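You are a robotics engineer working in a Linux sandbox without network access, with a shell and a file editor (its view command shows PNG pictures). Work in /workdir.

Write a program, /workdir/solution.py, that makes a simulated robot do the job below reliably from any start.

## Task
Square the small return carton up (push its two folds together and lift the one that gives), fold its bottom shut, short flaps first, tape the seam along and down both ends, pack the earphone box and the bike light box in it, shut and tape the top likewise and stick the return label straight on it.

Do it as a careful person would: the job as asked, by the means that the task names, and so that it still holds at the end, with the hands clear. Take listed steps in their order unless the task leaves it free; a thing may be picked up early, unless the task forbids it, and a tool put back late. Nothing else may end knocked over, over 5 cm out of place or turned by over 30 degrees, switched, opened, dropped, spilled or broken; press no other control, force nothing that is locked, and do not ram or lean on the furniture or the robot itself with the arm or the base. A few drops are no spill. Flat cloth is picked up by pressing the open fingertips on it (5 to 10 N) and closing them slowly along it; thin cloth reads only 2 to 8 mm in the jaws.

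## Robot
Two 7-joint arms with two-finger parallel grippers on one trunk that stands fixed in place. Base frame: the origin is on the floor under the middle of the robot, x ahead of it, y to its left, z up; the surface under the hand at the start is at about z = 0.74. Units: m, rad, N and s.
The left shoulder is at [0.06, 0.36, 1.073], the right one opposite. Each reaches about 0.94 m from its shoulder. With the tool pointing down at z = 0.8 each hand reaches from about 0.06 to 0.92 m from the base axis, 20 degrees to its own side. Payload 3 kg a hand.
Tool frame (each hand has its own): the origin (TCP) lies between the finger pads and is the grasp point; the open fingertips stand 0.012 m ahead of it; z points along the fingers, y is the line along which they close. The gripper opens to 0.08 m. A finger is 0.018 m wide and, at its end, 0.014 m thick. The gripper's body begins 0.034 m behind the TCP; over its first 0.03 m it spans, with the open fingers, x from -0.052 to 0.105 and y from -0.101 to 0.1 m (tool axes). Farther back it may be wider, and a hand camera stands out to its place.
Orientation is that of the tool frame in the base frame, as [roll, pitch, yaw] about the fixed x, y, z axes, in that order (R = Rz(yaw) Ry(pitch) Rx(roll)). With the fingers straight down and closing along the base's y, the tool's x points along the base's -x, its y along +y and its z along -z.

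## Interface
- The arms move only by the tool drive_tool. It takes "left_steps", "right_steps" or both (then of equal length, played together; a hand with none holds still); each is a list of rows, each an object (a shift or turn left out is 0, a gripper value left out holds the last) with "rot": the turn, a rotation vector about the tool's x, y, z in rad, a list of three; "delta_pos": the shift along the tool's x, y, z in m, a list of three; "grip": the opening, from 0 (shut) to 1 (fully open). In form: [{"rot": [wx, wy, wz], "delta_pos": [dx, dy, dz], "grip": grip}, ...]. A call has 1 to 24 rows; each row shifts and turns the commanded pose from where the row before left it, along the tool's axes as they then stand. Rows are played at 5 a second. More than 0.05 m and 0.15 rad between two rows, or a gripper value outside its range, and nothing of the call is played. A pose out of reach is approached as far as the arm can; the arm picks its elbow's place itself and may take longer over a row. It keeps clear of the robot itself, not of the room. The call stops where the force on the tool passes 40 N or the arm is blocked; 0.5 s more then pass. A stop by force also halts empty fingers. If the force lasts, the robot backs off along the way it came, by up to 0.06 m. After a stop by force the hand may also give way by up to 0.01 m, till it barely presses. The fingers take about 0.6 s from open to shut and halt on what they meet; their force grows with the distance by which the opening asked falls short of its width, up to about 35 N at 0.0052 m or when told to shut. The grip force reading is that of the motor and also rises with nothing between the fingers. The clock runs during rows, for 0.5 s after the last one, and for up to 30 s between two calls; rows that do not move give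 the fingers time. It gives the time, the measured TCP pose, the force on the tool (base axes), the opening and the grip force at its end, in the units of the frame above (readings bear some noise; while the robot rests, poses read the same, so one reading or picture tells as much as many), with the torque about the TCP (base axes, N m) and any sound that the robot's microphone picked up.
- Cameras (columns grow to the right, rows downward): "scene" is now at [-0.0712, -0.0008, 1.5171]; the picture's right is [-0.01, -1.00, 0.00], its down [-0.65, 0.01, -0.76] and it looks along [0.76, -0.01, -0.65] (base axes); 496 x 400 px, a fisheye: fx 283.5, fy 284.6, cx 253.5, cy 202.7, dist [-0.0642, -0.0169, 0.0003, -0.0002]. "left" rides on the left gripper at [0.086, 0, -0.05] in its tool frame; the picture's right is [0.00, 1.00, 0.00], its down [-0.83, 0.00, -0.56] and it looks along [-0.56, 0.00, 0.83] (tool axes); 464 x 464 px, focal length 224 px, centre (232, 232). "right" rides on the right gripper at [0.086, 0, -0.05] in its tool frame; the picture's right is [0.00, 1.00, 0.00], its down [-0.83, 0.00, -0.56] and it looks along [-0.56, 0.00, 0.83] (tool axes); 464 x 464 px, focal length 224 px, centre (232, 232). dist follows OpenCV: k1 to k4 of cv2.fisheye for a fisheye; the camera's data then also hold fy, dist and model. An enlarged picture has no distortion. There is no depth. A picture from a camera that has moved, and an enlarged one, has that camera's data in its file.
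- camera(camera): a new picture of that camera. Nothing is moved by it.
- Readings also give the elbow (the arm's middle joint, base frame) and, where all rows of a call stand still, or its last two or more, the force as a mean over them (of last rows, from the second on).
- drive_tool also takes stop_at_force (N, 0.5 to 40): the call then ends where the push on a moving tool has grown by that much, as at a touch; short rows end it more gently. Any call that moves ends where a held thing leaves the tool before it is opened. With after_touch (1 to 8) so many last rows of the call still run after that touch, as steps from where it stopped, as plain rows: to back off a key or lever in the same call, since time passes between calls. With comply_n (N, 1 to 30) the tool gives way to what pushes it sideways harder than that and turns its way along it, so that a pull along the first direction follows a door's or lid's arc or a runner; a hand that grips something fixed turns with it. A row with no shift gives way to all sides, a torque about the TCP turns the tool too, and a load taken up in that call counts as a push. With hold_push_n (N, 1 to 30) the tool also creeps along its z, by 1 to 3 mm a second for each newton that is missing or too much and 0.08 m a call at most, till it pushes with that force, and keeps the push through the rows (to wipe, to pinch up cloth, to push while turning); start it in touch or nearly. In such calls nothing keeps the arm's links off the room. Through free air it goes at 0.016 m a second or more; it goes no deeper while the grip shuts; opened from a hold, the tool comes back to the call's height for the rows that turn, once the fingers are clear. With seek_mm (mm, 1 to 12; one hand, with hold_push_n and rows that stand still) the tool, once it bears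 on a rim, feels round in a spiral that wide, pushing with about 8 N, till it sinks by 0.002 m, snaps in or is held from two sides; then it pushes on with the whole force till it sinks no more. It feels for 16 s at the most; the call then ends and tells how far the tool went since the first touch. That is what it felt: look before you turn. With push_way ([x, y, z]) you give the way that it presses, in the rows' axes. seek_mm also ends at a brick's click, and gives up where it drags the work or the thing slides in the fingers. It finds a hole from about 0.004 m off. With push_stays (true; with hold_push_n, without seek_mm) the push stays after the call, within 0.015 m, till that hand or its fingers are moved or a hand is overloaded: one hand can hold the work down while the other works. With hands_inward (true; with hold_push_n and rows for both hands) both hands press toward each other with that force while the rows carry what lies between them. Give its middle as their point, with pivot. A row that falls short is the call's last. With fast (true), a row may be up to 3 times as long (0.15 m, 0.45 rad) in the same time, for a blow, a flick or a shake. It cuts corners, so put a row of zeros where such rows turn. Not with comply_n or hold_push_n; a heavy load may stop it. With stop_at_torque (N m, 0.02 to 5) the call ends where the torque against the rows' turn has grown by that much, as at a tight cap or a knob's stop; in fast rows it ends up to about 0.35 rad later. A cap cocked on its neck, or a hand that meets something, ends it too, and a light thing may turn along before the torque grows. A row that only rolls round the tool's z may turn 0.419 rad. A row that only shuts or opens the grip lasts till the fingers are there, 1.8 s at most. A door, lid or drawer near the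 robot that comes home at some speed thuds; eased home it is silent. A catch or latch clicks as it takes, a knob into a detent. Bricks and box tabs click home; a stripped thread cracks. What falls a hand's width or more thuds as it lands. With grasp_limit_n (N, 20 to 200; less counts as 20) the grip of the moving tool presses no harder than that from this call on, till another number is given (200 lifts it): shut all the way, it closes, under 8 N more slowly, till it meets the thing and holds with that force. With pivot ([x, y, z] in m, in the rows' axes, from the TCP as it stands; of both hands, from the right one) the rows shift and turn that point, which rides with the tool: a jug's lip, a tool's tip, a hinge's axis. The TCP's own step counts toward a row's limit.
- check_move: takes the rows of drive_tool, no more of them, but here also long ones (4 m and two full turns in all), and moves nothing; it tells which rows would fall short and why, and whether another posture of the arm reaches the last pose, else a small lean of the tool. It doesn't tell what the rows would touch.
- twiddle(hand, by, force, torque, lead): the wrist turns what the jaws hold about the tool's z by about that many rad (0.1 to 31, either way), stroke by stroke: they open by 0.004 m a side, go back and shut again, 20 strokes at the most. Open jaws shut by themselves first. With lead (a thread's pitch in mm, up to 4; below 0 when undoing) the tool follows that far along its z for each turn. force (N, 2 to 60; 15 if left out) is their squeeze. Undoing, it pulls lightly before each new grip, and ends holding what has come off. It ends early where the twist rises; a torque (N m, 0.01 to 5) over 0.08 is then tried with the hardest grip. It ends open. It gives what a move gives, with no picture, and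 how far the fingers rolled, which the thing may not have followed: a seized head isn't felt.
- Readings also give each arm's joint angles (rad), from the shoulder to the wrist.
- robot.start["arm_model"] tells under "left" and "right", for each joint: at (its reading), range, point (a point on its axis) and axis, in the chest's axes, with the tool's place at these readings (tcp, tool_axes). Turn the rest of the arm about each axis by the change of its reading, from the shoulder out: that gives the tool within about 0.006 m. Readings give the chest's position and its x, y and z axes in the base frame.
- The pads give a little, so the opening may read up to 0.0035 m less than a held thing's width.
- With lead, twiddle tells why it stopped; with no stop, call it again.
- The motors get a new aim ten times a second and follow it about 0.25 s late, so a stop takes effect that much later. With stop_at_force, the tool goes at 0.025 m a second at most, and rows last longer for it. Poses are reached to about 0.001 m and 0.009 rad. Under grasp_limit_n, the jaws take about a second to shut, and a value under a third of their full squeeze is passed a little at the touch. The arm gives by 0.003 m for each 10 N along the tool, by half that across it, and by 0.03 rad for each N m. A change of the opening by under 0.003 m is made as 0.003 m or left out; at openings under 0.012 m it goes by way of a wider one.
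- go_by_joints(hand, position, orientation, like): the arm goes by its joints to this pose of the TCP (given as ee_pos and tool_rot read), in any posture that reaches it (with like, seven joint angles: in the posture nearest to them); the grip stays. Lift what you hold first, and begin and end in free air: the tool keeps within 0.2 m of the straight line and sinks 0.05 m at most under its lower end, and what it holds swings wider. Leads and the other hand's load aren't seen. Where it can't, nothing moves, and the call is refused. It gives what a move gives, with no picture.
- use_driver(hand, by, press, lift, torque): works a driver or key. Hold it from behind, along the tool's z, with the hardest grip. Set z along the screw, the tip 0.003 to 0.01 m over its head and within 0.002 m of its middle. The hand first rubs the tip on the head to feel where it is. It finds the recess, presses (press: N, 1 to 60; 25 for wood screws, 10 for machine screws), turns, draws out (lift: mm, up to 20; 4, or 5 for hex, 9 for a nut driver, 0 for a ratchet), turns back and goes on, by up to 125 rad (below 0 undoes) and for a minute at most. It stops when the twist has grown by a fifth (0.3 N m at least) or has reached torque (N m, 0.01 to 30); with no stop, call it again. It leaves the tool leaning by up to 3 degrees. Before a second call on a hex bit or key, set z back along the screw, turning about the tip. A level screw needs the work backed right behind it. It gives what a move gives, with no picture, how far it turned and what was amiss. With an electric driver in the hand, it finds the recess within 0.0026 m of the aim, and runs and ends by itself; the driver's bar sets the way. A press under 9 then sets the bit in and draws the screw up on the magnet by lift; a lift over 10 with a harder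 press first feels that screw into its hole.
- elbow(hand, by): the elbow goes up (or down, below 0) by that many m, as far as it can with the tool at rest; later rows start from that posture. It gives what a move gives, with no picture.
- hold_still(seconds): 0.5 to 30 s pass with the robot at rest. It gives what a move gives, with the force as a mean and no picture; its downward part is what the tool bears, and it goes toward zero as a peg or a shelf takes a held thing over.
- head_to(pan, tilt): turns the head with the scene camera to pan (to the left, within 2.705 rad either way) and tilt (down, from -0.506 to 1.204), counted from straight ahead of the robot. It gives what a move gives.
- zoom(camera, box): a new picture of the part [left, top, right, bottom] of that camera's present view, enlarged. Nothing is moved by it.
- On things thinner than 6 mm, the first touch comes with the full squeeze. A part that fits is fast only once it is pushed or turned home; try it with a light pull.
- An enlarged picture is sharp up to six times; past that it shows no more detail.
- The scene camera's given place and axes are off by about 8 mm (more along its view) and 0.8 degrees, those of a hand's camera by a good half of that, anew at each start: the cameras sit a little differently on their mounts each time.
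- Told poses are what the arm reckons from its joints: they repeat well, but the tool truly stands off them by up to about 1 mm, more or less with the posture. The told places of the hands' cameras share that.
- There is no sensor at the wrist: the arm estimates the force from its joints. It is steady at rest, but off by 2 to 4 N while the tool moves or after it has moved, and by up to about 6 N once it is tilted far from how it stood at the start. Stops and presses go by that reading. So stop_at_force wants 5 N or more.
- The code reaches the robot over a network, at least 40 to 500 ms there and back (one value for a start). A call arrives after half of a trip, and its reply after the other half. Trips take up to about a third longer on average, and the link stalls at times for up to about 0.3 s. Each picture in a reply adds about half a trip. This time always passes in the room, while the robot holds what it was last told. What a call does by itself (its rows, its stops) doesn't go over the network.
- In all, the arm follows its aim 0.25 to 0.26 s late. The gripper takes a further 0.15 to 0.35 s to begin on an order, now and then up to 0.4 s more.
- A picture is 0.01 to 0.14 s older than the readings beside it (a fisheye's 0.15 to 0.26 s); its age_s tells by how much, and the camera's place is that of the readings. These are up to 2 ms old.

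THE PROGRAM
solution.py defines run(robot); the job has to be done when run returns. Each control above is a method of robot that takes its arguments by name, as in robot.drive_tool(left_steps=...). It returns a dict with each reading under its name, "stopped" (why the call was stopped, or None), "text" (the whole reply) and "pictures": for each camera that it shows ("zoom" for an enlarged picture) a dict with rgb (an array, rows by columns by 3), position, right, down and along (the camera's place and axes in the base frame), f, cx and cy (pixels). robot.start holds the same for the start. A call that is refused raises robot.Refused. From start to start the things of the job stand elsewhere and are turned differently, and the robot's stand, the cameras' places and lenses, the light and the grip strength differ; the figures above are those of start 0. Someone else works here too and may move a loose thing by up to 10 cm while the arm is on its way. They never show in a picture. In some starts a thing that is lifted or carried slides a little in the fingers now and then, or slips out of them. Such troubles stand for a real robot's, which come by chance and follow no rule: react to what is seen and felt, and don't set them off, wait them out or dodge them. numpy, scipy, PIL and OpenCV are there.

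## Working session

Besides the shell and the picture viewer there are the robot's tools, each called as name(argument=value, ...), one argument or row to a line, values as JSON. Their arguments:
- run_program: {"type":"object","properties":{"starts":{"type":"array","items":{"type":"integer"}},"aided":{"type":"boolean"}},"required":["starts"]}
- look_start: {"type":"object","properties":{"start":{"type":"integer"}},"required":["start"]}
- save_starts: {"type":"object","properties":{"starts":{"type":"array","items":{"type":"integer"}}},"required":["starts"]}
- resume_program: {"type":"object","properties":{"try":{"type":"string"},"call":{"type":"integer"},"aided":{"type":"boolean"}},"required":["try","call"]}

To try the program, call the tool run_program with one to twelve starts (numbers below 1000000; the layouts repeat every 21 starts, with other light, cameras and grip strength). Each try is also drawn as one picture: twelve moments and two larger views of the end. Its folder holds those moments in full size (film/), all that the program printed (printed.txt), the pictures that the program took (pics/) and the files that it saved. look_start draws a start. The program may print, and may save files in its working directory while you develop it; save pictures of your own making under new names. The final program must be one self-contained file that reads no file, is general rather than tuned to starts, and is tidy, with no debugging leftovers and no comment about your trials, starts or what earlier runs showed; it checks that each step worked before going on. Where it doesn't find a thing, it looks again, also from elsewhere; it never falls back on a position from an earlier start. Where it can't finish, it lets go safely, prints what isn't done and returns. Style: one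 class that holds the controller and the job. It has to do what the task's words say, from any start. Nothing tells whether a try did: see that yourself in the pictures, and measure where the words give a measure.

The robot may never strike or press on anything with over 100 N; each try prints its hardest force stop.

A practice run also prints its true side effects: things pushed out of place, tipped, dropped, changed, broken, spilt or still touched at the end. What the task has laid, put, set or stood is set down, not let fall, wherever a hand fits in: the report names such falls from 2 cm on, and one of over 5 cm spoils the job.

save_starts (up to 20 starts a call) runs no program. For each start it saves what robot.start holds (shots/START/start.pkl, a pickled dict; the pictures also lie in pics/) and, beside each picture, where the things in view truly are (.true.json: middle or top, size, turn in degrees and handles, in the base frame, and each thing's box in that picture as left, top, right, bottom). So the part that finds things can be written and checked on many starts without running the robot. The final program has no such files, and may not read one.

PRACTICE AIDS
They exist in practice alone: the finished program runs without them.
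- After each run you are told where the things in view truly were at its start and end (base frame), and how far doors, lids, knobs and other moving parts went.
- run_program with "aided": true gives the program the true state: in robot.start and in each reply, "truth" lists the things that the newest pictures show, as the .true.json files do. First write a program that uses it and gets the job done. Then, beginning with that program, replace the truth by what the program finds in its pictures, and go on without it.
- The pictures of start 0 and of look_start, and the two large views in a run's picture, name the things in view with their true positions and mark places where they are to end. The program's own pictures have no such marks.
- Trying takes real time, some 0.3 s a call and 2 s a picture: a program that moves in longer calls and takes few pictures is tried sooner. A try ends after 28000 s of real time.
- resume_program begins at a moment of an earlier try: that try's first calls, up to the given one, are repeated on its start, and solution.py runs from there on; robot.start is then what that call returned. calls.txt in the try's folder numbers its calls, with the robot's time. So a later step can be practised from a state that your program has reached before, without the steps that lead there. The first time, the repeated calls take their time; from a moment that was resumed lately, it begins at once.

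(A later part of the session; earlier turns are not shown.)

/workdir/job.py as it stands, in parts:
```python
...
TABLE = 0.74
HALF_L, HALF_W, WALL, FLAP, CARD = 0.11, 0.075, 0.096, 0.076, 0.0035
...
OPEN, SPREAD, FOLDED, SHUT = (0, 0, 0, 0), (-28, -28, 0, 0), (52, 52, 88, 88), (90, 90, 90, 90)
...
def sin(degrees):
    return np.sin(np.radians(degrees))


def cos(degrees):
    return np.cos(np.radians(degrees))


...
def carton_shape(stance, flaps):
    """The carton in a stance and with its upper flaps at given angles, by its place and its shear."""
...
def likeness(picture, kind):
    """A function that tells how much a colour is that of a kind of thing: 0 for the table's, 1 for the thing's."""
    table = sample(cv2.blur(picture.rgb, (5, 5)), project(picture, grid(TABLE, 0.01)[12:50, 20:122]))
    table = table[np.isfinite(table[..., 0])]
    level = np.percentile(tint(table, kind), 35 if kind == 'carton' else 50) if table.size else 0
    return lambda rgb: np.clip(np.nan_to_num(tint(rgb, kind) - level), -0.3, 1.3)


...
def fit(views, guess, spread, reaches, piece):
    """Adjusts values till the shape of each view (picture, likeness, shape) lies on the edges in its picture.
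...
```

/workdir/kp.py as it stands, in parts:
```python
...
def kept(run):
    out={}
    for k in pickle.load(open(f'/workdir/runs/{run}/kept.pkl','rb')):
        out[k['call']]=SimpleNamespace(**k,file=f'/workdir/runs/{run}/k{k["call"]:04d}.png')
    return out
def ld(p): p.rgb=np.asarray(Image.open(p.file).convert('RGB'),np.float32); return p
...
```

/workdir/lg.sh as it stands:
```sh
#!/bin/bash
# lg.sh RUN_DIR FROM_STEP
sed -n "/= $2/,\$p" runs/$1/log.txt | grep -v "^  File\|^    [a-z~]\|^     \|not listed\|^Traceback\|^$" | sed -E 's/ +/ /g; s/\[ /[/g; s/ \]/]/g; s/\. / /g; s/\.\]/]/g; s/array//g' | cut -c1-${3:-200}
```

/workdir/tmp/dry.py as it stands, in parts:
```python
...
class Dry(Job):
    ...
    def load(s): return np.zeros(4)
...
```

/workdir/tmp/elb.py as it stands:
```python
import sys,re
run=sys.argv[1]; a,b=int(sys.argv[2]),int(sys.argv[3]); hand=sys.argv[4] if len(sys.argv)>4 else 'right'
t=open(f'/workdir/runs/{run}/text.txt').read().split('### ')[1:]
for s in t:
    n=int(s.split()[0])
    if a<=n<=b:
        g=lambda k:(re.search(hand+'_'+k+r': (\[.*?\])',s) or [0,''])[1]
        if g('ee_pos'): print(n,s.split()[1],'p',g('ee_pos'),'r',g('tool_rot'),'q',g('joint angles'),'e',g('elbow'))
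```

```bash
cd /workdir && ./lg.sh 065_start4 stand 260 | head -40; grep -n "out of reach" runs/065_start4/text.txt | head -3 | cut -c1-600
```

```text
===== stand call 87 clock 156.4
 > lift_tube #87
[166 #92] pinched: l e[-0 -0.1 -0.2] F[-0 1 0] w80.1 r e[0.3 -0.3 -0.3] F[1 -2 1] w3.4
[186 #103] match 0.94 ('bottom up', (0, 0, 0, 0)):
[186 #103] found carton: (0.633 0.090 -10.9) | lw=86.7 | d[-0.8 -0.3] -0.7
elbow (-0.4068, 98)
===== fold1 call 104 clock 188.4
 > fold_short_flaps #104
[196 #107] trued: l e[0.4 -0 -0] F[1 -0 -1] w3.4 r e[0.4 0.5 0.5] F[1 -2 1] w3.4
 !! 109 right hand out of reach, approached as far as the arm can: row 4 (row 4: the arm is stretched; short by 0.015 m and 0.0 rad)
 !! MISHAP the right hand cannot reach its aim ['fold_short_flaps', 'both', 'move']
[215 #119] match 0.96 ('bottom up', (0, 0, 0, 0)):
[215 #119] found carton: (0.635 0.096 -7.5) | lw=88.1 | d[-0.2 -0.5] -0.6
 > fold_short_flaps #119
[224 #122] trued: l e[0.3 -0.3 -0.2] F[-0 1 -0] w3.4 r e[0.1 0.1 0.4] F[2 -3 1] w3.4
 !! 124 right hand out of reach, approached as far as the arm can: row 3 (row 3: the arm is stretched; short by 0.01 m and 0.0 rad)
 !! MISHAP the right hand cannot reach its aim ['fold_short_flaps', 'both', 'move']
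 !! 126 left hand out of reach, approached as far as the arm can: row 4 (row 4: the arm would meet the other arm; short by 0.016 m and 0.0 rad)
[242 #134] match 0.95 ('bottom up', (0, 0, 0, 0)):
[242 #134] found carton: (0.636 0.100 -5.7) | lw=89.3 | d[-0.7 -0.2] -0.0
 > fold_short_flaps #134
[252 #137] trued: l e[-0.1 -0.4 -0.3] F[1 -0 -1] w3.4 r e[-0.5 0.5 -0.6] F[2 -4 -1] w3.4
 !! 139 right hand out of reach, approached as far as the arm can: row 3 (row 3: the arm is stretched; short by 0.017 m and 0.0 rad)
 !! MISHAP the right hand cannot reach its aim ['fold_short_flaps', 'both', 'move']
 !! 141 left hand out of reach, approached as far as the arm can: row 3 (row 3: the arm would meet the other arm; short by 0.01 m and 0.0 rad)
[270 #149] match 0.97 ('bottom up', (0, 0, 0, 0)):
[270 #149] found carton: (0.636 0.101 -4.9) | lw=90.3 | d[-0.3 -0.1] -0.3
RuntimeError: the flaps do not stay as they are bent
[270 #149] failed: l e[0 0.4 -0.4] F[-1 -0 -0] w80.1 r e[0.3 0.3 -0.2] F[2 -2 -0] w80.1
1962:right hand out of reach, approached as far as the arm can: row 4 (row 4: the arm is stretched; short by 0.015 m and 0.0 rad)
2266:right hand out of reach, approached as far as the arm can: row 3 (row 3: the arm is stretched; short by 0.01 m and 0.0 rad)
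2306:left hand out of reach, approached as far as the arm can: row 4 (row 4: the arm would meet the other arm; short by 0.016 m and 0.0 rad)
```

```bash
cd /workdir && ./lg.sh 065_start7 square 260 | head -60; grep -h "pinned\|overbent" runs/06[345]_start*/log.txt | grep -v label | sed -E 's/ +/ /g' | cut -c1-200 | head -50
```

```text
===== square call 41 clock 57.3
[60 #44] match 0.98 ('flat', (0, 0, 0, 0)):
[60 #44] found carton: (0.673 0.072 -4.1) | | back wall [0.666, -0.006, 0.751] -4.6
 > slide_flat #44
[78 #52] match 0.97 ('flat', (0, 0, 0, 0)):
[78 #52] found carton: (0.659 0.135 -1.1) | | back wall [0.656, 0.058, 0.751] -1.7
 > push_folds_together #52
[86 #55] squeezed: l e[-0.6 8.4 0.3] F[-1 18 2] w55.5 r e[2.4 -8.3 -0] F[-1 -16 2] w55.5
[98 #59] pinned: l e[-0.5 -0.4 -0.4] F[0 0 -1] w55.5 r e[0.3 -0.4 4] F[-1 -1 7] w55.5
[108 #62] overbent: r e[0.3 -0.4 1.2] F[0 0 0] w55.5
[142 #71] match 0.39 ('flat', (0, 0, 0, 0)):
[148 #74] match 0.38 ('flat', (0, 0, 0, 0)):
[154 #77] match 0.40 ('flat', (0, 0, 0, 0)):
[160 #80] match 0.49 ('flat', (0, 0, 0, 0)):
[160 #80] found carton: (0.663 0.120 1.1) | lw=37.8 | back wall [0.661, 0.072, 0.838] -0.0
 > push_folds_together #80
[172 #83] squeezed: l e[0.3 5.3 0.1] F[2 13 1] w56.6 r e[1.6 -4.4 2.6] F[0 -11 5] w55.5
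[183 #87] pinned: l e[-0.2 -0.7 0.2] F[-0 0 2] w56.6 r e[-0.1 -0.4 1.3] F[1 -0 1] w55.5
[193 #90] overbent: r e[0.1 -0 1.9] F[1 0 1] w55.5
[226 #99] match 0.40 ('lying', (0, 0, 0, 0)):
[232 #102] match 0.32 ('lying', (0, 0, 0, 0)):
[238 #105] match 0.39 ('flat', (0, 0, 0, 0)):
[244 #108] match 0.49 ('flat', (0, 0, 0, 0)):
[244 #108] found carton: (0.662 0.064 0.7) | lw=33.9 | back wall [0.66, 0.01, 0.829] -0.0
 > slide_flat #108
[265 #117] match 0.73 ('flat', (0, 0, 0, 0)):
[265 #117] found carton: (0.657 0.159 -0.6) | lw=5.2 | back wall [0.654, 0.081, 0.759] -1.1
 > slide_flat #117
[281 #125] match 0.77 ('flat', (0, 0, 0, 0)):
[281 #125] found carton: (0.656 0.136 -0.2) | lw=4.5 | back wall [0.653, 0.059, 0.758] -1.1
 > push_folds_together #125
[291 #128] squeezed: l e[0.2 8 0.7] F[-0 19 2] w55.1 r e[1.4 -8.5 -0.6] F[0 -18 1] w54.8
[302 #132] pinned: l e[-0.3 -1 0.6] F[-1 3 -1] w54.8 r e[-0.3 -0.4 0.2] F[-1 -2 -1] w54.8
 !! 134 heard: thud
[313 #135] overbent: r e[-0.6 0.9 0.5] F[1 1 1] w54.8
[346 #144] match 0.40 ('lying', (0, 0, 0, 0)):
[352 #147] match 0.33 ('lying', (0, 0, 0, 0)):
[357 #150] match 0.41 ('lying', (0, 0, 0, 0)):
[357 #150] found carton: (0.626 0.115 -87.9) | lw=36.4 | back wall [0.654, 0.088, 0.835] 1.7
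elbow (-0.4089, 113)
===== stand call 151 clock 362.1
 > lift_tube #151
 !! refused go_by_joints it found no way there; nothing moved
 !! 153 right hand out of reach, approached as far as the arm can: row 7 (row 7: the arm would meet the other arm; short by 0.018 m and 0.087 rad)
 !! MISHAP the right hand cannot reach its aim ['lift_tube', 'jump', 'go', 'move']
 !! refused go_by_joints it found no way there; nothing moved
 !! 156 left hand out of reach, approached as far as the arm can: row 10 (row 10: the arm would meet the other arm; short by 0.006 m and 0.07 rad)
 !! 158 right hand out of reach, approached as far as the arm can: row 1 (row 1: the arm would meet the other arm; short by 0.02 m and 0.0 rad)
[384 #166] match 0.47 ('lying', (0, 0, 0, 0)):
[391 #169] match 0.29 ('lying', (0, 0, 0, 0)):
[398 #172] match 0.46 ('lying', (0, 0, 0, 0)):
[398 #172] found carton: (0.624 0.110 -86.6) | lw=36.4 | back wall [0.654, 0.088, 0.835] 1.7
 > lift_tube #172
 !! refused go_by_joints it found no way there; nothing moved
 !! 174 right hand out of reach, approached as far as the arm can: row 8 (row 8: the arm would meet the other arm; short by 0.017 m and 0.087 rad)
 !! MISHAP the right hand cannot reach its aim ['lift_tube', 'jump', 'go', 'move']
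 !! 176 left hand out of reach, approached as far as the arm can: row 1 (row 1: the arm would meet the other arm; short by 0.02 m and 0.0 rad)
 !! refused go_by_joints it found no way there; nothing moved
 !! 177 left hand out of reach, approached as far as the arm can: row 1 (row 1: the arm would meet the other arm; short by 0.008 m and 0.07 rad)
 !! 179 right hand out of reach, approached as far as the arm can: row 1 (row 1: the arm would meet the other arm; short by 0.02 m and 0.0 rad)
[121 #76] pinned: l e[-0.1 0.1 -0.7] F[-1. 0. -2.] w55.0 r e[0.7 0.6 3.6] F[-2. -2. 5.] w55.0
[131 #79] overbent: r e[1. 0.7 3. ] F[-1. -1. 5.] w55.0
[95 #57] pinned: l e[-0.1 -0.4 0.1] F[ 1. 2. -0.] w55.5 r e[-0. -0.3 4.3] F[-2. -1. 6.] w55.5
[105 #60] overbent: r e[0.3 0.7 3.4] F[-0. -0. 5.] w55.5
[109 #66] pinned: l e[-0.2 -0.1 -0. ] F[ 1. 2. -1.] w54.6 r e[-0.3 0.2 4.2] F[ 1. -3. 7.] w54.9
[119 #69] overbent: r e[-0.2 -0.1 3.4] F[-2. -4. 4.] w54.9
[171 #99] pinned: l e[ 0.3 0.3 -0.1] F[ 3. -1. 1.] w54.9 r e[0.7 0. 3.5] F[ 2. -2. 6.] w55.2
[181 #102] overbent: r e[1.2 0.1 2.9] F[-0. -2. 7.] w54.9
[120 #74] pinned: l e[ 0.8 -2.7 1. ] F[ 1. 3. -2.] w56.1 r e[0. 0.6 3.9] F[-3. -1. 7.] w55.0
[130 #77] overbent: r e[0.1 0.5 3.2] F[-2. -1. 5.] w55.0
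[178 #90] pinned: l e[-0.4 -0.3 0.8] F[ 2. -1. -3.] w55.4 r e[ 0.2 -0.2 4.1] F[-4. -2. 10.] w55.0
[189 #93] overbent: r e[ 0.5 -0.2 3.1] F[-1. -2. 9.] w55.0
[155 #86] pinned: l e[-0.7 0.2 0.2] F[-0. 0. -3.] w54.9 r e[0.5 0.8 4.1] F[-1. -1. 7.] w55.2
[166 #89] overbent: r e[0.4 1. 3.4] F[ 0. -3. 4.] w54.9
[134 #77] pinned: l e[ 0.2 0.1 -0.3] F[-1. 4. -1.] w54.9 r e[0.6 0.9 3.9] F[-2. -2. 6.] w54.9
[145 #80] overbent: r e[1. 0.5 3. ] F[-1. -2. 5.] w54.9
[146 #86] pinned: l e[ 0.1 -0.4 -0.4] F[ 1. 3. -0.] w55.0 r e[0.1 0.5 3.9] F[-1. -2. 7.] w55.0
[156 #89] overbent: r e[-0.5 0.3 3. ] F[ 0. -2. 7.] w55.0
[112 #73] pinned: l e[-0.4 -0.4 -0.5] F[-1. 3. -0.] w55.1 r e[0.1 0.1 3.5] F[ 0. -2. 9.] w54.6
[121 #76] overbent: r e[0.4 0.4 2.7] F[-0. -3. 6.] w54.6
[140 #81] pinned: l e[ 5.1 4.6 16.7] F[-3. 4. 31.] w56.1 r e[ 0.9 -0.8 3.5] F[ 2. -4. 5.] w54.9
[150 #84] overbent: r e[1.3 1.3 3.3] F[ 2. -0. 5.] w54.9
[116 #74] pinned: l e[-0.5 -0.7 -0.6] F[ 1. 1. -4.] w54.7 r e[0.1 0.9 4. ] F[-2. -2. 7.] w54.7
[126 #77] overbent: r e[ 0.1 -0.3 3.2] F[-0. -4. 6.] w54.7
[98 #59] pinned: l e[-0.5 -0.4 -0.4] F[ 0. 0. -1.] w55.5 r e[ 0.3 -0.4 4. ] F[-1. -1. 7.] w55.5
[108 #62] overbent: r e[ 0.3 -0.4 1.2] F[0. 0. 0.] w55.5
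[183 #87] pinned: l e[-0.2 -0.7 0.2] F[-0. 0. 2.] w56.6 r e[-0.1 -0.4 1.3] F[ 1. -0. 1.] w55.5
[193 #90] overbent: r e[ 0.1 -0. 1.9] F[1. 0. 1.] w55.5
[302 #132] pinned: l e[-0.3 -1. 0.6] F[-1. 3. -1.] w54.8 r e[-0.3 -0.4 0.2] F[-1. -2. -1.] w54.8
[313 #135] overbent: r e[-0.6 0.9 0.5] F[1. 1. 1.] w54.8
[121 #76] pinned: l e[-0. 0.6 -0.1] F[-2. 2. -1.] w54.9 r e[0.4 0.7 3.8] F[-0. -3. 5.] w54.9
[131 #79] overbent: r e[0.2 0.7 3.1] F[-2. -2. 5.] w54.9
```

```bash
cd /workdir && grep -l "16.7\] F\[-3.  4. 31\|31.\] w56.1" runs/06*/log.txt; grep -H "pinned" runs/06[345]_start*/log.txt | grep -v label | grep "31\." | cut -c1-200; ./lg.sh 065_start4 survey 200 | grep -v "^\[.*match\|pads\|mounts" | head -50
```

```text
runs/065_start5/log.txt
runs/065_start5/log.txt:[140 #81] pinned: l e[ 5.1  4.6 16.7] F[-3.  4. 31.] w56.1 r e[ 0.9 -0.8  3.5] F[ 2. -4.  5.] w54.9
===== survey call 0 clock 0.0
[8 #8] found carton: (0.685 0.143 21.2) | | back wall [0.709, 0.076, 0.751] 21.7
[15 #14] see tape gun 0.58 0.93 True: (0.737 -0.128 -5.1)
[17 #16] see label 0.78 0.88 True: (0.719 -0.360 25.8) d[-1.1 0.4] 0.2 tilt 0 z 0.815
[22 #19] see earphone box 0.65 1.00 True: (0.606 0.416 58.3) d[1.1 -2.2] -0.3 tilt 0 z 0.757
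[24 #21] see bike light box 0.54 0.86 True: (0.796 0.472 154.8) d[2.3 -2.6] -0.8 tilt 0 z 0.76
elbow (-0.3852, 1)
===== clear call 22 clock 25.0
[26 #24] see earphone box 0.65 1.00 True: (0.606 0.416 58.3) d[1.1 -2.2] -0.3 tilt 0 z 0.757
 > move_box ('earphone box',) #24
[31 #27] see earphone box 0.69 1.00 True: (0.606 0.413 58.5) d[0.6 0.6] -0.5 tilt 0 z 0.757
[36 #29] gripped earphone box: l e[-0.3 -0.1 -0.2] F[-0 -0 1] w53.0 grip 0.1 21.1
[48 #38] see earphone box 0.61 1.00 True: (0.628 0.527 89.6) d[1.7 -3] -0.6 tilt 0 z 0.757
[49 #40] see bike light box 0.53 0.90 True: (0.796 0.472 154.8) d[2.1 -2.9] -0.8 tilt 0 z 0.76
 > move_box ('bike light box',) #40
[55 #43] see bike light box 0.61 1.00 True: (0.799 0.468 154.7) d[-0.6 0.9] -0.7 tilt 0 z 0.76
[59 #45] gripped bike light box: l e[-0.1 0.1 -0.2] F[-0 0 1] w45.2 grip 0.0 20.5
[72 #54] see bike light box 0.50 0.92 True: (0.758 0.527 89.7) d[2.1 -3.5] 0.3 tilt 0 z 0.76
elbow (-0.3751, 32)
===== square call 55 clock 73.2
[76 #58] found carton: (0.684 0.146 22.1) | | back wall [0.709, 0.076, 0.751] 21.7
 > slide_flat #58
[92 #66] found carton: (0.659 0.189 -1.3) | | back wall [0.655, 0.114, 0.751] -1.7
 > push_folds_together #66
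[100 #69] squeezed: l e[-0.2 8.7 0.4] F[-1 17 1] w55.1 r e[2.6 -8.3 -0.7] F[2 -20 2] w54.6
[112 #73] pinned: l e[-0.4 -0.4 -0.5] F[-1 3 -0] w55.1 r e[0.1 0.1 3.5] F[0 -2 9] w54.6
[121 #76] overbent: r e[0.4 0.4 2.7] F[-0 -3 6] w54.6
[155 #86] found carton: (0.656 0.109 0.2) | lw=92.6 | back wall [0.656, 0.111, 0.895] -0.0
elbow (-0.383, 83)
===== stand call 87 clock 156.4
 > lift_tube #87
[166 #92] pinched: l e[-0 -0.1 -0.2] F[-0 1 0] w80.1 r e[0.3 -0.3 -0.3] F[1 -2 1] w3.4
[186 #103] found carton: (0.633 0.090 -10.9) | lw=86.7 | d[-0.8 -0.3] -0.7
elbow (-0.4068, 98)
===== fold1 call 104 clock 188.4
 > fold_short_flaps #104
[196 #107] trued: l e[0.4 -0 -0] F[1 -0 -1] w3.4 r e[0.4 0.5 0.5] F[1 -2 1] w3.4
 !! 109 right hand out of reach, approached as far as the arm can: row 4 (row 4: the arm is stretched; short by 0.015 m and 0.0 rad)
 !! MISHAP the right hand cannot reach its aim ['fold_short_flaps', 'both', 'move']
[215 #119] found carton: (0.635 0.096 -7.5) | lw=88.1 | d[-0.2 -0.5] -0.6
 > fold_short_flaps #119
[224 #122] trued: l e[0.3 -0.3 -0.2] F[-0 1 -0] w3.4 r e[0.1 0.1 0.4] F[2 -3 1] w3.4
 !! 124 right hand out of reach, approached as far as the arm can: row 3 (row 3: the arm is stretched; short by 0.01 m and 0.0 rad)
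 !! MISHAP the right hand cannot reach its aim ['fold_short_flaps', 'both', 'move']
 !! 126 left hand out of reach, approached as far as the arm can: row 4 (row 4: the arm would meet the other arm; short by 0.016 m and 0.0 rad)
[242 #134] found carton: (0.636 0.100 -5.7) | lw=89.3 | d[-0.7 -0.2] -0.0
 > fold_short_flaps #134
[252 #137] trued: l e[-0.1 -0.4 -0.3] F[1 -0 -1] w3.4 r e[-0.5 0.5 -0.6] F[2 -4 -1] w3.4
 !! 139 right hand out of reach, approached as far as the arm can: row 3 (row 3: the arm is stretched; short by 0.017 m and 0.0 rad)
 !! MISHAP the right hand cannot reach its aim ['fold_short_flaps', 'both', 'move']
```

```bash
cd /workdir && ./lg.sh 065_start5 survey 220 | grep -v "^\[.*match\|pads\|mounts" | head -45; python3 tmp/elb.py 065_start5 76 84 left | cut -c1-120
```

```text
===== survey call 0 clock 0.0
[8 #8] found carton: (0.670 0.131 7.4) | | back wall [0.68, 0.056, 0.751] 6.9
[18 #14] see tape gun 0.61 0.95 True: (0.747 -0.176 7.5)
[20 #16] see label 0.85 0.95 True: (0.818 -0.380 -37.8) d[-1.5 -1.1] -0.2 tilt 0 z 0.815
[26 #19] see earphone box 0.53 1.00 True: (0.870 0.267 122.3) d[3.9 -4.4] -0.3 tilt 0 z 0.757
[28 #21] see bike light box 0.49 1.00 True: (0.650 0.402 58.3) d[3.9 -2.8] -0.3 tilt 0 z 0.76
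elbow (-0.392, 1)
===== clear call 22 clock 29.8
[31 #24] see bike light box 0.49 1.00 True: (0.650 0.402 58.2) d[3.9 -2.6] -0.2 tilt 0 z 0.76
 > move_box ('bike light box',) #24
[37 #27] see bike light box 0.65 1.00 True: (0.653 0.399 58.6) d[1.2 -0.2] -0.6 tilt 0 z 0.76
[42 #29] gripped bike light box: l e[0 -0.4 -0.5] F[0 -2 -0] w45.3 grip 0.0 18.8
[56 #38] see bike light box 0.43 1.00 True: (0.626 0.478 89.6) d[5.1 -3.5] -0.6 tilt 0 z 0.76
[58 #40] see earphone box 0.53 1.00 True: (0.870 0.267 122.1) d[4 -4.4] -0.1 tilt 0 z 0.757
 > move_box ('earphone box',) #40
[64 #43] see earphone box 0.65 1.00 True: (0.874 0.263 122.9) d[-0.1 0.2] -0.9 tilt 0 z 0.757
[69 #45] gripped earphone box: l e[0.2 0 -0.6] F[-0 -0 -0] w56.4 grip 0.0 18.4
 !! 49 stopped in row 3 (left hand): the force on the tool passed its limit at 40 N (the readings are from after the stop); the commanded pose is now the measured one
 !! MISHAP stopped in row 3 (left hand): the force on the tool passed its limit at 40 N (the readings are from after the stop); the commanded pose is now the measured one ['move_box', '<lambda>', 'put_box_aside', 'go', '
[90 #59] see earphone box 0.51 1.00 True: (0.754 0.479 88.7) d[4.8 -4.1] -0.7 tilt 0 z 0.757
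elbow (-0.3841, 23)
===== square call 61 clock 93.2
[97 #65] found carton: (0.672 0.132 7.6) | | back wall [0.68, 0.056, 0.751] 6.9
 > slide_flat #65
[116 #74] found carton: (0.658 0.143 0.2) | | back wall [0.657, 0.067, 0.751] -0.0
 > push_folds_together #74
[127 #77] squeezed: l e[0.8 8.6 0.4] F[-2 15 0] w56.1 r e[2.1 -8.1 0.3] F[1 -16 1] w54.9
[140 #81] pinned: l e[5.1 4.6 16.7] F[-3 4 31] w56.1 r e[0.9 -0.8 3.5] F[2 -4 5] w54.9
[150 #84] overbent: r e[1.3 1.3 3.3] F[2 -0 5] w54.9
[185 #93] found carton: (0.660 0.109 0.3) | lw=92.6 | back wall [0.66, 0.11, 0.895] -0.0
elbow (-0.3841, 62)
===== stand call 94 clock 187.3
 > lift_tube #94
[198 #99] pinched: l e[-0.6 -0.1 -0.3] F[-1 -1 1] w80.0 r e[-0.2 -0.4 -0] F[3 8 3] w3.4
[222 #110] found carton: (0.640 0.044 -14.2) | lw=87.1 | d[0 -1.6] -0.3
elbow (-0.4109, 105)
===== fold1 call 111 clock 224.4
 > fold_short_flaps #111
[232 #114] trued: l e[0.3 0.4 -0.2] F[0 -0 -1] w3.4 r e[-0.5 0.5 0.1] F[-0 2 1] w3.4
[252 #120] short flaps held: l e[2.3 0.5 2.7] F[4 1 7] w80.0 r e[-0.8 0.6 5.2] F[0 1 11] w80.0
[263 #126] found carton: (0.639 0.049 -11.7) | lb=72.7 lw=87.5 rb=69.4 | d[-0 -1] -0.4
 > fold_long_flaps #126
[278 #131] holding: l e[0.8 0.7 -1] F[-1 -3 2] w79.4 r e[-0 -0.4 -0.1] F[3 9 2] w3.4
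[298 #140] straddled: l e[2.3 -1.9 8.5] F[1 -3 17] w78.1 r e[0.3 -0.2 0.1] F[2 6 3] w12.4
[316 #148] found carton: (0.638 0.050 -12.3) | bb=52 fb=52.3 lb=88.7 lw=87.8 rb=88.7 | d[0.5 -1.7] -0.4
76 drive_tool p [0.6579, 0.3527, 0.7612] r [-3.142, 0.15, 1.571] q [-0.091, 0.668, 0.086, 1.991, 0.204, 0.494, -1.775] e
77 drive_tool p [0.6587, 0.3408, 0.7546] r [3.14, 0.141, 1.572] q [-0.065, 0.684, 0.082, 1.986, 0.194, 0.478, -1.744] e 
78 drive_tool p [0.6584, 0.3411, 0.7545] r [3.14, 0.22, 1.569] q [-0.152, 0.695, 0.157, 1.979, 0.255, 0.494, -1.829] e [
79 drive_tool p [0.6608, 0.2919, 0.7675] r [3.135, 0.363, 1.571] q [-0.229, 0.698, 0.297, 1.974, 0.36, 0.513, -1.885] e 
80 drive_tool p [0.6629, 0.2414, 0.7872] r [3.128, 0.548, 1.567] q [-0.325, 0.719, 0.454, 1.96, 0.508, 0.548, -1.988] e 
81 drive_tool p [0.663, 0.2416, 0.7882] r [3.126, 0.559, 1.569] q [-0.333, 0.721, 0.461, 1.96, 0.517, 0.55, -1.997] e [0
82 drive_tool p [0.6627, 0.2595, 0.7888] r [3.124, 0.563, 1.569] q [-0.368, 0.717, 0.461, 1.962, 0.513, 0.567, -2.021] e
83 drive_tool p [0.4996, 0.3001, 1.1596] r [3.14, 0.0, -3.138] q [-0.679, -0.49, 0.684, 2.217, 0.309, 1.328, -0.127] e [
84 drive_tool p [0.4998, 0.2998, 1.1595] r [3.14, 0.0, -3.141] q [-0.679, -0.489, 0.684, 2.215, 0.309, 1.33, -0.131] e [
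```

```bash
cd /workdir && ./lg.sh 065_start5 pack 220 | grep -v "^\[.*match\|pads\|mounts" | head -24; python3 - <<'E'
import pickle
K=pickle.load(open('/workdir/runs/065_start5/kept.pkl','rb'))
for k in K[:40]:
    t=k['truth']
    print(k['call'],k['hand'],{n:(t[n]['centre'],t[n]['yaw']) for n in t if 'box' in n})
E
ls runs/065_start5 | head -80
```

```text
===== pack call 237 clock 530.4
 > spread_long_flaps #237
[554 #247] found carton: (0.636 0.047 -14.1) | bb=90.1 bt=-28.4 fb=90.2 ft=-29.1 lb=89.9 lw=87.7 rb=89.9 | d[0.3 -2.2] -0.3 []
[560 #250] see earphone box 0.51 1.00 True: (0.754 0.479 88.3) d[4.7 -4.4] -0.3 tilt 0 z 0.757
 > put_box_in ('earphone box',) #250
[565 #253] see earphone box 0.68 1.00 True: (0.759 0.474 88.1) d[0.3 1] -0.1 tilt 0 z 0.757
[570 #255] gripped earphone box: l e[-0.8 0.6 -0.6] F[1 -1 0] w53.0 r e[0.5 -0.4 -0.3] F[1 1 3] w80.0 grip 0.0 19.0
[585 #260] inside: l e[-0.6 0.3 -1.1] F[1 -0 2] w53.0 r e[0.5 -0.5 -0.3] F[2 2 3] w80.0
[591 #264] packed earphone box 0.169:
[602 #269] found carton: (0.636 0.046 -14.1) | bb=90.1 bt=-28.4 fb=90.2 ft=-29.1 lb=89.9 lw=87.7 rb=89.9 | d[0.3 -1.9] -0.3 [([-0.001, 0.003, 0.761], -14.0, 0)]
[609 #273] see bike light box 0.44 0.94 True: (0.629 0.411 88.8) d[3.6 -3.1] -0.8 tilt 0 z 0.76
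 > put_box_in ('bike light box',) #274
[615 #277] see bike light box 0.49 0.88 True: (0.633 0.406 88.8) d[-0.1 1.5] -0.8 tilt 0 z 0.76
[621 #279] gripped bike light box: l e[-0 -0.5 -0.3] F[-0 -1 0] w45.0 r e[0.2 -0.4 -0.6] F[0 4 1] w80.0 grip 0.1 18.4
[634 #284] inside: l e[0.3 -0.3 -0.6] F[0 -2 -1] w45.0 r e[0.2 -0.4 -0.6] F[0 3 3] w80.0
[639 #288] packed bike light box 0.145:
[651 #293] found carton: (0.636 0.046 -13.9) | bb=90.1 bt=-28.4 fb=90.2 ft=-29.1 lb=89.9 lw=87.7 rb=89.9 | d[0.4 -1.8] -0.5 [([-0.0, 0.003, 0.761], -14.0, 0), ([0.001, 0.003, 0.798], 166.0, 0)]
elbow (-0.379, 244)
===== fold2 call 294 clock 653.5
 > fold_short_flaps #294
[662 #297] trued: l e[0.1 0.7 -0.3] F[0 0 0] w2.8 r e[-0.7 -0.1 -1.3] F[1 2 1] w3.4
[682 #303] short flaps held: l e[1.6 -0.6 3] F[2 1 7] w80.0 r e[-1.3 0.5 4.3] F[1 1 11] w80.0
[691 #309] found carton: (0.631 0.047 -14.7) | bb=90 bt=-28.3 fb=90.1 ft=-29.1 lb=89.8 lt=66.3 lw=87.8 rb=89.8 rt=72.7 | d[1.1 -1.7] -0.3 [([0.0, 0.002, 0.761], -15.0, 0), ([0.001, 0.003, 0.798], 165.0, 0)]
 > fold_long_flaps #309
2 left {'earphone box': ([0.874, 0.263, 0.757], 32.0), 'bike light box': ([0.654, 0.399, 0.76], 148.0)}
3 right {'earphone box': ([0.874, 0.263, 0.757], 32.0), 'bike light box': ([0.654, 0.399, 0.76], 148.0)}
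4 left {'earphone box': ([0.874, 0.263, 0.757], 32.0), 'bike light box': ([0.654, 0.399, 0.76], 148.0)}
5 right {'earphone box': ([0.874, 0.263, 0.757], 32.0), 'bike light box': ([0.654, 0.399, 0.76], 148.0)}
7 left {'earphone box': ([0.874, 0.263, 0.757], 32.0), 'bike light box': ([0.654, 0.399, 0.76], 148.0)}
8 right {'earphone box': ([0.874, 0.263, 0.757], 32.0), 'bike light box': ([0.654, 0.399, 0.76], 148.0)}
10 left {'earphone box': ([0.874, 0.263, 0.757], 32.0), 'bike light box': ([0.654, 0.399, 0.76], 148.0)}
11 right {'earphone box': ([0.874, 0.263, 0.757], 32.0), 'bike light box': ([0.654, 0.399, 0.76], 148.0)}
14 right {'earphone box': ([0.874, 0.263, 0.757], 32.0), 'bike light box': ([0.654, 0.399, 0.76], 148.0)}
16 right {'earphone box': ([0.874, 0.263, 0.757], 32.0), 'bike light box': ([0.654, 0.399, 0.76], 148.0)}
19 left {'earphone box': ([0.874, 0.263, 0.757], 32.0), 'bike light box': ([0.654, 0.399, 0.76], 148.0)}
21 left {'earphone box': ([0.874, 0.263, 0.757], 32.0), 'bike light box': ([0.654, 0.399, 0.76], 148.0)}
24 left {'earphone box': ([0.874, 0.263, 0.757], 32.0), 'bike light box': ([0.654, 0.399, 0.76], 148.0)}
27 left {'earphone box': ([0.874, 0.263, 0.757], 32.0), 'bike light box': ([0.654, 0.399, 0.76], 148.0)}
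38 left {'earphone box': ([0.874, 0.263, 0.757], 32.0), 'bike light box': ([0.631, 0.474, 0.76], 179.0)}
40 left {'earphone box': ([0.874, 0.263, 0.757], 32.0), 'bike light box': ([0.631, 0.474, 0.76], 179.0)}
43 left {'earphone box': ([0.874, 0.263, 0.757], 32.0), 'bike light box': ([0.631, 0.474, 0.76], 179.0)}
59 left {'earphone box': ([0.759, 0.475, 0.757], -2.0), 'bike light box': ([0.631, 0.474, 0.76], 179.0)}
64 left {'earphone box': ([0.759, 0.475, 0.757], -2.0), 'bike light box': ([0.631, 0.474, 0.76], 179.0)}
65 right {'earphone box': ([0.759, 0.475, 0.757], -2.0), 'bike light box': ([0.631, 0.474, 0.76], 179.0)}
73 left {'earphone box': ([0.759, 0.475, 0.757], -2.0), 'bike light box': ([0.631, 0.474, 0.76], 179.0)}
74 right {'earphone box': ([0.759, 0.475, 0.757], -2.0), 'bike light box': ([0.631, 0.474, 0.76], 179.0)}
92 left {'earphone box': ([0.759, 0.475, 0.757], -2.0), 'bike light box': ([0.633, 0.408, 0.76], 178.0)}
93 right {'earphone box': ([0.759, 0.475, 0.757], -2.0), 'bike light box': ([0.633, 0.408, 0.76], 178.0)}
109 left {'earphone box': ([0.759, 0.475, 0.757], -2.0), 'bike light box': ([0.633, 0.408, 0.76], 178.0)}
110 right {'earphone box': ([0.759, 0.475, 0.757], -2.0), 'bike light box': ([0.633, 0.408, 0.76], 178.0)}
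125 left {'earphone box': ([0.759, 0.475, 0.757], -2.0), 'bike light box': ([0.633, 0.408, 0.76], 178.0)}
126 right {'earphone box': ([0.759, 0.475, 0.757], -2.0), 'bike light box': ([0.633, 0.408, 0.76], 178.0)}
147 left {'earphone box': ([0.759, 0.475, 0.757], -2.0), 'bike light box': ([0.633, 0.408, 0.76], 178.0)}
148 right {'earphone box': ([0.759, 0.475, 0.757], -2.0), 'bike light box': ([0.633, 0.408, 0.76], 178.0)}
152 right {'earphone box': ([0.759, 0.475, 0.757], -2.0), 'bike light box': ([0.633, 0.408, 0.76], 178.0)}
157 right {'earphone box': ([0.759, 0.475, 0.757], -2.0), 'bike light box': ([0.633, 0.408, 0.76], 178.0)}
162 right {'earphone box': ([0.759, 0.475, 0.757], -2.0), 'bike light box': ([0.633, 0.408, 0.76], 178.0)}
202 right {'earphone box': ([0.759, 0.475, 0.757], -2.0), 'bike light box': ([0.633, 0.408, 0.76], 178.0)}
210 right {'earphone box': ([0.759, 0.475, 0.757], -2.0), 'bike light box': ([0.633, 0.408, 0.76], 178.0)}
213 left {'earphone box': ([0.759, 0.475, 0.757], -2.0), 'bike light box': ([0.633, 0.408, 0.76], 178.0)}
214 right {'earphone box': ([0.759, 0.475, 0.757], -2.0), 'bike light box': ([0.633, 0.408, 0.76], 178.0)}
230 left {'earphone box': ([0.759, 0.475, 0.757], -2.0), 'bike light box': ([0.633, 0.408, 0.76], 178.0)}
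231 right {'earphone box': ([0.759, 0.475, 0.757], -2.0), 'bike light box': ([0.633, 0.408, 0.76], 178.0)}
235 left {'earphone box': ([0.759, 0.475, 0.757], -2.0), 'bike light box': ([0.633, 0.408, 0.76], 178.0)}
after_clear.pkl
after_fold1.pkl
after_fold2.pkl
after_label.pkl
after_pack.pkl
after_square.pkl
after_stand.pkl
after_survey.pkl
after_tape1.pkl
after_tape2.pkl
after_turn.pkl
calls.txt
film
film.png
k0002.png
k0003.png
k0004.png
k0005.png
k0007.png
k0008.png
k0010.png
k0011.png
k0014.png
k0016.png
k0019.png
k0021.png
k0024.png
k0027.png
k0038.png
k0040.png
k0043.png
k0059.png
k0064.png
k0065.png
k0073.png
k0074.png
k0092.png
k0093.png
k0109.png
k0110.png
k0125.png
k0126.png
k0147.png
k0148.png
k0152.png
k0157.png
k0162.png
k0202.png
k0210.png
k0213.png
k0214.png
k0230.png
k0231.png
k0235.png
k0236.png
k0246.png
k0247.png
k0250.png
k0253.png
k0264.png
k0268.png
k0269.png
k0273.png
k0277.png
k0288.png
k0292.png
k0293.png
k0308.png
k0309.png
k0331.png
k0332.png
k0338.png
k0343.png
k0379.png
k0387.png
k0391.png
k0392.png
k0396.png
k0400.png
k0426.png
```

```bash
cd /workdir && cat kp.py; cat > tmp/s6.py <<'E'
import sys; sys.path.insert(0,'/workdir')
from job import *
from kp import *
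for run,calls in (('065_start7',(43,51,70,73,76,79,98,107,116,124,143,149)),('065_start5',(64,73,92)),('065_start4',(57,65,85))):
    K={k['call']:k for k in kept(run)}
    for c in calls:
        if c not in K: print('no',c); continue
        P=[ld(run,K[c]),ld(run,K[c+1])]; T=K[c]['truth']; T.update(K[c+1]['truth'])
        likes=[likeness(p,'carton') for p in P]
        out=[]
        for sh in (0,-30,-55,-80):
            v,q=fit([(p,l,carton_shape('lying',OPEN)) for p,l in zip(P,likes)],[*K[c]['carton'][:2],0 if abs(K[c]['carton'][2])>40 else K[c]['carton'][2],sh],(0.02,0.02,8,3),(0.04,0.03,0.02,0.012,0.008,0.005,0.004),0.02)
            out.append((round(q,2),np.round(v[:2],4).tolist(),round(v[2],1),round(90+v[3],1)))
        q,p,yaw,a=max(out)
        print(run,c,'true',T.get('left wall',{}).get('now'),T.get('back wall',{}).get('centre'),'| q',q,p,yaw,a,'top y %.4f z %.4f'%(p[1]-HALF_W*cos(a),TABLE+CARD+2*HALF_W*sin(a)),[o[0] for o in out])
E
python3 tmp/s6.py
```

```text
# offline access to pictures kept by dev runs
import sys; sys.path.insert(0,'/workdir')
from job import *
import pickle, glob, re, os
from PIL import Image
np.set_printoptions(precision=1,suppress=True,linewidth=200)
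def kept(run):
    out={}
    for k in pickle.load(open(f'/workdir/runs/{run}/kept.pkl','rb')):
        out[k['call']]=SimpleNamespace(**k,file=f'/workdir/runs/{run}/k{k["call"]:04d}.png')
    return out
def ld(p): p.rgb=np.asarray(Image.open(p.file).convert('RGB'),np.float32); return p
def draw(p,solids,box=None,k=2):
    im=cv2.resize(p.rgb,None,fx=k,fy=k,interpolation=cv2.INTER_CUBIC); im=(255*(np.clip(im,0,255)/255.)**.7).astype(np.uint8)
    if solids:
        w,n,c=outline(p,solids,.003); uv=(project(p,w@np.vstack(solids))+.5)*k-.5
        for u,v in uv: cv2.circle(im,(int(round(u)),int(round(v))),0,(0,255,255),-1)
    return im if box is None else im[box[1]*k:box[3]*k,box[0]*k:box[2]*k]
def sheet(ims,cols,name='/workdir/tmp/a.png'):
    h=max(i.shape[0] for i in ims); w=max(i.shape[1] for i in ims); rows=-(-len(ims)//cols); W=np.zeros((rows*h,cols*w,3),np.uint8)
    for n,i in enumerate(ims): W[n//cols*h:n//cols*h+i.shape[0],n%cols*w:n%cols*w+i.shape[1]]=i[...,:3]
    Image.fromarray(W).save(name)
def sees(run):
    for l in open(f'/workdir/runs/{run}/log.txt'):
        m=re.match(r'\[\d+ #(\d+)\] see ([a-z ]+) ([\d.-]+) ([\d.-]+)(?: \S+)?: \((\S+) (\S+) (\S+)\) d\[\s*(\S+)\s+(\S+?)\s*\] (\S+)',l)
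        if m: g=m.groups(); yield int(g[0]),g[1],vec(float(g[4])+float(g[7])/1e3,float(g[5])+float(g[8])/1e3,float(g[6])+float(g[9]))Traceback (most recent call last):
  File "/workdir/tmp/s6.py", line 5, in <module>
    K={k['call']:k for k in kept(run)}
       ~^^^^^^^^
TypeError: 'int' object is not subscriptable
```

```bash
cd /workdir && sed -i "s/K={k\['call'\]:k for k in kept(run)}/K=kept(run)/; s/P=\[ld(run,K\[c\]),ld(run,K\[c+1\])\]; T=K\[c\]\['truth'\]; T.update(K\[c+1\]\['truth'\])/P=[ld(K[c]),ld(K[c+1])]; T=K[c].truth; T.update(K[c+1].truth)/; s/K\[c\]\['carton'\]/K[c].carton/g" tmp/s6.py && python3 tmp/s6.py
```

```text
065_start7 43 true 2.0 [0.666, -0.006, 0.751] | q 0.79 [0.6729, 0.0755] -4.4 3.2 top y 0.0006 z 0.7519 [np.float64(0.17), np.float64(0.46), np.float64(0.79), np.float64(0.79)]
065_start7 51 true 2.0 [0.656, 0.058, 0.751] | q 0.79 [0.6588, 0.1387] -1.3 2.7 top y 0.0638 z 0.7506 [np.float64(0.17), np.float64(0.45), np.float64(0.79), np.float64(0.79)]
065_start7 70 true 37.8 [0.661, 0.072, 0.838] | q 0.75 [0.6608, 0.134] 0.5 38.7 top y 0.0755 z 0.8373 [np.float64(0.24), np.float64(0.75), np.float64(0.72), np.float64(0.73)]
065_start7 73 true 37.8 [0.661, 0.072, 0.838] | q 0.77 [0.6605, 0.1338] 0.4 40.3 top y 0.0766 z 0.8405 [np.float64(0.33), np.float64(0.76), np.float64(0.77), np.float64(0.75)]
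065_start7 76 true 37.8 [0.661, 0.072, 0.838] | q 0.77 [0.6606, 0.1345] 0.6 38.7 top y 0.0760 z 0.8373 [np.float64(0.23), np.float64(0.77), np.float64(0.73), np.float64(0.75)]
065_start7 79 true 37.8 [0.661, 0.072, 0.838] | q 0.78 [0.6605, 0.1334] 0.3 39.0 top y 0.0751 z 0.8379 [np.float64(0.29), np.float64(0.71), np.float64(0.78), np.float64(0.78)]
065_start7 98 true 33.9 [0.66, 0.01, 0.829] | q 0.78 [0.6607, 0.0754] 0.3 34.8 top y 0.0138 z 0.8291 [np.float64(0.37), np.float64(0.55), np.float64(0.7), np.float64(0.78)]
065_start7 107 true 33.9 [0.66, 0.01, 0.829] | q 0.75 [0.6604, 0.0741] -0.0 35.4 top y 0.0130 z 0.8304 [np.float64(0.39), np.float64(0.6), np.float64(0.72), np.float64(0.75)]
065_start7 116 true 5.2 [0.654, 0.081, 0.759] | q 0.81 [0.6562, 0.1615] -1.0 6.3 top y 0.0870 z 0.7600 [np.float64(0.3), np.float64(0.26), np.float64(0.81), np.float64(0.79)]
065_start7 124 true 4.5 [0.653, 0.059, 0.758] | q 0.8 [0.6549, 0.1394] -0.6 5.5 top y 0.0647 z 0.7579 [np.float64(0.18), np.float64(0.2), np.float64(0.8), np.float64(0.8)]
065_start7 143 true 36.4 [0.654, 0.088, 0.835] | q 0.75 [0.6516, 0.1511] 2.3 37.5 top y 0.0916 z 0.8348 [np.float64(0.26), np.float64(0.74), np.float64(0.75), np.float64(0.74)]
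065_start7 149 true 36.4 [0.654, 0.088, 0.835] | q 0.84 [0.6521, 0.1521] 2.3 36.9 top y 0.0921 z 0.8336 [np.float64(0.23), np.float64(0.84), np.float64(0.84), np.float64(0.83)]
065_start5 64 true 2.0 [0.68, 0.056, 0.751] | q 0.87 [0.6707, 0.136] 7.0 3.4 top y 0.0611 z 0.7524 [np.float64(0.18), np.float64(0.46), np.float64(0.86), np.float64(0.87)]
065_start5 73 true 2.0 [0.657, 0.067, 0.751] | q 0.87 [0.6578, 0.1468] -0.2 3.3 top y 0.0719 z 0.7521 [np.float64(0.2), np.float64(0.27), np.float64(0.87), np.float64(0.87)]
065_start5 92 true 92.6 [0.66, 0.11, 0.895] | q 0.94 [0.6599, 0.1092] 0.3 92.6 top y 0.1126 z 0.8933 [np.float64(0.94), np.float64(0.93), np.float64(0.3), np.float64(0.42)]
065_start4 57 true 2.0 [0.709, 0.076, 0.751] | q 0.8 [0.6837, 0.1468] 21.7 1.8 top y 0.0718 z 0.7482 [np.float64(0.26), np.float64(0.41), np.float64(0.5), np.float64(0.8)]
065_start4 65 true 2.0 [0.655, 0.114, 0.751] | q 0.87 [0.6584, 0.1929] -1.7 3.5 top y 0.1180 z 0.7527 [np.float64(0.16), np.float64(0.48), np.float64(0.87), np.float64(0.87)]
065_start4 85 true 92.6 [0.656, 0.111, 0.895] | q 0.88 [0.6564, 0.1084] 0.2 92.5 top y 0.1117 z 0.8934 [np.float64(0.87), np.float64(0.88), np.float64(0.32), np.float64(0.34)]
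```

```bash
cd /workdir && ./lg.sh 065_start16 label 200 | head -40; grep -h "see label" runs/06[2345]_start*/log.txt | awk '{print $5,$6}' | sort -k2 -n | tr '\n' ';'; cat tmp/s5.py
```

```text
===== label call 510 clock 1297.5
[1301 #513] see label 0.85 1.00 True: (0.629 -0.507 4.4) d[-2.1 0.5] -0.4 tilt 0 z 0.815
 > stick_label #513
[1311 #517] see label 0.65 0.60 True: (0.900 -0.399 -2.5) d[-272.6 -107.1] 6.5 tilt 0 z 0.815
[1318 #521] see label 0.13 0.48 False: (0.900 -0.399 -2.5) d[-272.6 -107.1] 6.5 tilt 0 z 0.815
[1327 #526] see label 0.85 1.00 True: (0.629 -0.507 4.4) d[-2.3 0.7] -0.4 tilt 0 z 0.815
[1337 #530] see label 0.66 0.57 True: (0.900 -0.399 -2.5) d[-273 -107.3] 6.5 tilt 0 z 0.815
[1344 #534] see label 0.13 0.50 False: (0.900 -0.399 -2.5) d[-273 -107.3] 6.5 tilt 0 z 0.815
[1354 #539] see label 0.85 1.00 True: (0.629 -0.507 4.4) d[-2.3 0.6] -0.4 tilt 0 z 0.815
 !! MISHAP the label does not stay in its place ['stick_label', 'take_label', 'approach']
[1364 #546] match 0.96 ('upright', (90, 90, 90, 90)):
[1364 #546] found carton: (0.644 0.009 -17.9) | bb=90 bt=90 fb=90 ft=90.1 lb=89.7 lt=89.7 lw=87.8 rt=89.7 | d[-1.3 -1.4] -0.1 [([-0.001, -0.005, 0.761], 162.0, 0), ([-0.002, -0.006, 0.797], -18.0, 0)]
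[1364 #546] label seen [-2.5 8.7] 0.5 0.17: true [142.4 -532.5 -28] 21.9 tilt 0 [0.814, 0.816]
[1370 #549] see label 0.84 1.00 True: (0.630 -0.507 4.3) d[-2.5 0.8] -0.3 tilt 0 z 0.815
 > stick_label #549
[1380 #553] see label 0.65 0.57 True: (0.900 -0.399 -2.8) d[-272.7 -107] 6.8 tilt 0 z 0.815
[1386 #557] see label 0.13 0.48 False: (0.900 -0.399 -2.8) d[-272.7 -107] 6.8 tilt 0 z 0.815
[1396 #562] see label 0.85 1.00 True: (0.629 -0.507 4.4) d[-2.3 0.6] -0.4 tilt 0 z 0.815
[1406 #566] see label 0.65 0.52 True: (0.899 -0.399 -2.3) d[-272 -106.8] 6.3 tilt 0 z 0.815
[1412 #570] see label 0.13 0.48 False: (0.899 -0.399 -2.3) d[-272 -106.8] 6.3 tilt 0 z 0.815
[1422 #575] see label 0.85 1.00 True: (0.629 -0.507 4.4) d[-2.2 0.8] -0.4 tilt 0 z 0.815
 !! MISHAP the label does not stay in its place ['stick_label', 'take_label', 'approach']
[1433 #582] match 0.97 ('upright', (90, 90, 90, 90)):
[1433 #582] found carton: (0.644 0.009 -17.9) | bb=90 bt=90 fb=90 ft=90.1 lb=89.7 lt=89.7 lw=87.8 rt=89.7 | d[-1.1 -1.3] -0.2 [([-0.001, -0.005, 0.761], 162.0, 0), ([-0.002, -0.006, 0.797], -18.0, 0)]
[1433 #582] label seen [0.1 8.9] 0.4 0.15: true [142.3 -532.5 -28] 21.9 tilt 0 [0.814, 0.816]
[1438 #585] see label 0.85 1.00 True: (0.629 -0.506 4.4) d[-2.1 0.3] -0.4 tilt 0 z 0.815
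 > stick_label #585
[1448 #589] see label 0.66 0.57 True: (0.899 -0.399 -2.8) d[-272 -107] 6.8 tilt 0 z 0.815
[1454 #593] see label 0.13 0.48 False: (0.899 -0.399 -2.8) d[-272 -107] 6.8 tilt 0 z 0.815
[1464 #598] see label 0.85 1.00 True: (0.629 -0.507 4.3) d[-2.2 0.8] -0.3 tilt 0 z 0.815
[1473 #602] see label 0.66 0.57 True: (0.899 -0.400 -2.8) d[-271.8 -106.4] 6.8 tilt 0 z 0.815
[1480 #606] see label 0.13 0.48 False: (0.899 -0.400 -2.8) d[-271.8 -106.4] 6.8 tilt 0 z 0.815
[1490 #611] see label 0.85 1.00 True: (0.629 -0.507 4.4) d[-2.3 0.5] -0.4 tilt 0 z 0.815
 !! MISHAP the label does not stay in its place ['stick_label', 'take_label', 'approach']
[1501 #618] match 0.97 ('upright', (90, 90, 90, 90)):
[1501 #618] found carton: (0.644 0.008 -17.8) | bb=90 bt=90 fb=90 ft=90.1 lb=89.7 lt=89.7 lw=87.8 rt=89.7 | d[-1.4 -1] -0.2 [([-0.001, -0.005, 0.761], 162.0, 0), ([-0.002, -0.005, 0.797], -18.0, 0)]
[1501 #618] label seen [1.2 9] 0.3 0.18: true [141.5 -532.3 -28] 21.8 tilt 0 [0.814, 0.816]
RuntimeError: the label cannot be stuck on
[1501 #618] failed: l e[-0 0.5 -0.3] F[1 -1 -1] w80.0 r e[0.1 0.2 0.3] F[2 1 0] w80.0
0.07 0.27;0.07 0.28;0.07 0.30;0.08 0.31;0.13 0.48;0.13 0.48;0.13 0.48;0.13 0.48;0.13 0.48;0.13 0.50;0.51 0.50;0.51 0.50;0.52 0.50;0.52 0.50;0.65 0.52;0.65 0.57;0.66 0.57;0.66 0.57;0.66 0.57;0.65 0.60;0.77 0.60;0.77 0.60;0.77 0.62;0.77 0.62;0.77 0.62;0.77 0.62;0.80 0.62;0.77 0.64;0.78 0.67;0.80 0.67;0.81 0.67;0.77 0.69;0.79 0.69;0.73 0.71;0.80 0.71;0.74 0.74;0.83 0.74:;0.75 0.76;0.82 0.79:;0.75 0.81;0.77 0.81;0.79 0.81;0.80 0.81;0.82 0.81;0.83 0.81;0.83 0.81;0.83 0.81;0.83 0.81:;0.84 0.83;0.84 0.83:;0.83 0.86;0.78 0.88;0.84 0.90;0.85 0.90;0.86 0.93:;0.51 0.95;0.68 0.95;0.76 0.95;0.81 0.95;0.85 0.95;0.86 0.95;0.82 0.98;0.83 0.98;0.85 0.98;0.86 0.98;0.83 1.00;0.83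 1.00;0.84 1.00;0.85 1.00;0.85 1.00;0.85 1.00;0.85 1.00;0.85 1.00;0.85 1.00;0.85 1.00;0.85 1.00;0.88 1.00:;import sys; sys.path.insert(0,'/workdir')
from kp import *
# re-run see on kept pictures
class J(Job):
    def __init__(s): s.things={}; s.gun_line=-.25
    def picture(s,h): return s.p
    def report(s,w): s.w=w
j=J()
for run in sys.argv[1:]:
    K=kept(run)
    for l in open(f'/workdir/runs/{run}/log.txt'):
        m=re.match(r'\[\d+ #(\d+)\] see ([a-z ]+) ([\d.-]+) ([\d.-]+) (\S+): \((\S+) (\S+) (\S+)\)',l)
        if not m: continue
        g=m.groups(); j.p=ld(K[int(g[0])]); j.things={}
        if g[1]=='tape gun': pass
        j.see(g[1],'x'); t=j.things.get(g[1])
        if t and g[1]=='tape gun' and int(g[0])<20: j.gun_line=t.y
        if not t or abs(wrap(t.yaw-float(g[7]),180))>1 or abs(t.x-float(g[5]))>.002: print(run,g,'->',j.w,t and (round(t.x,3),round(t.y,3),round(t.yaw,1)))
```

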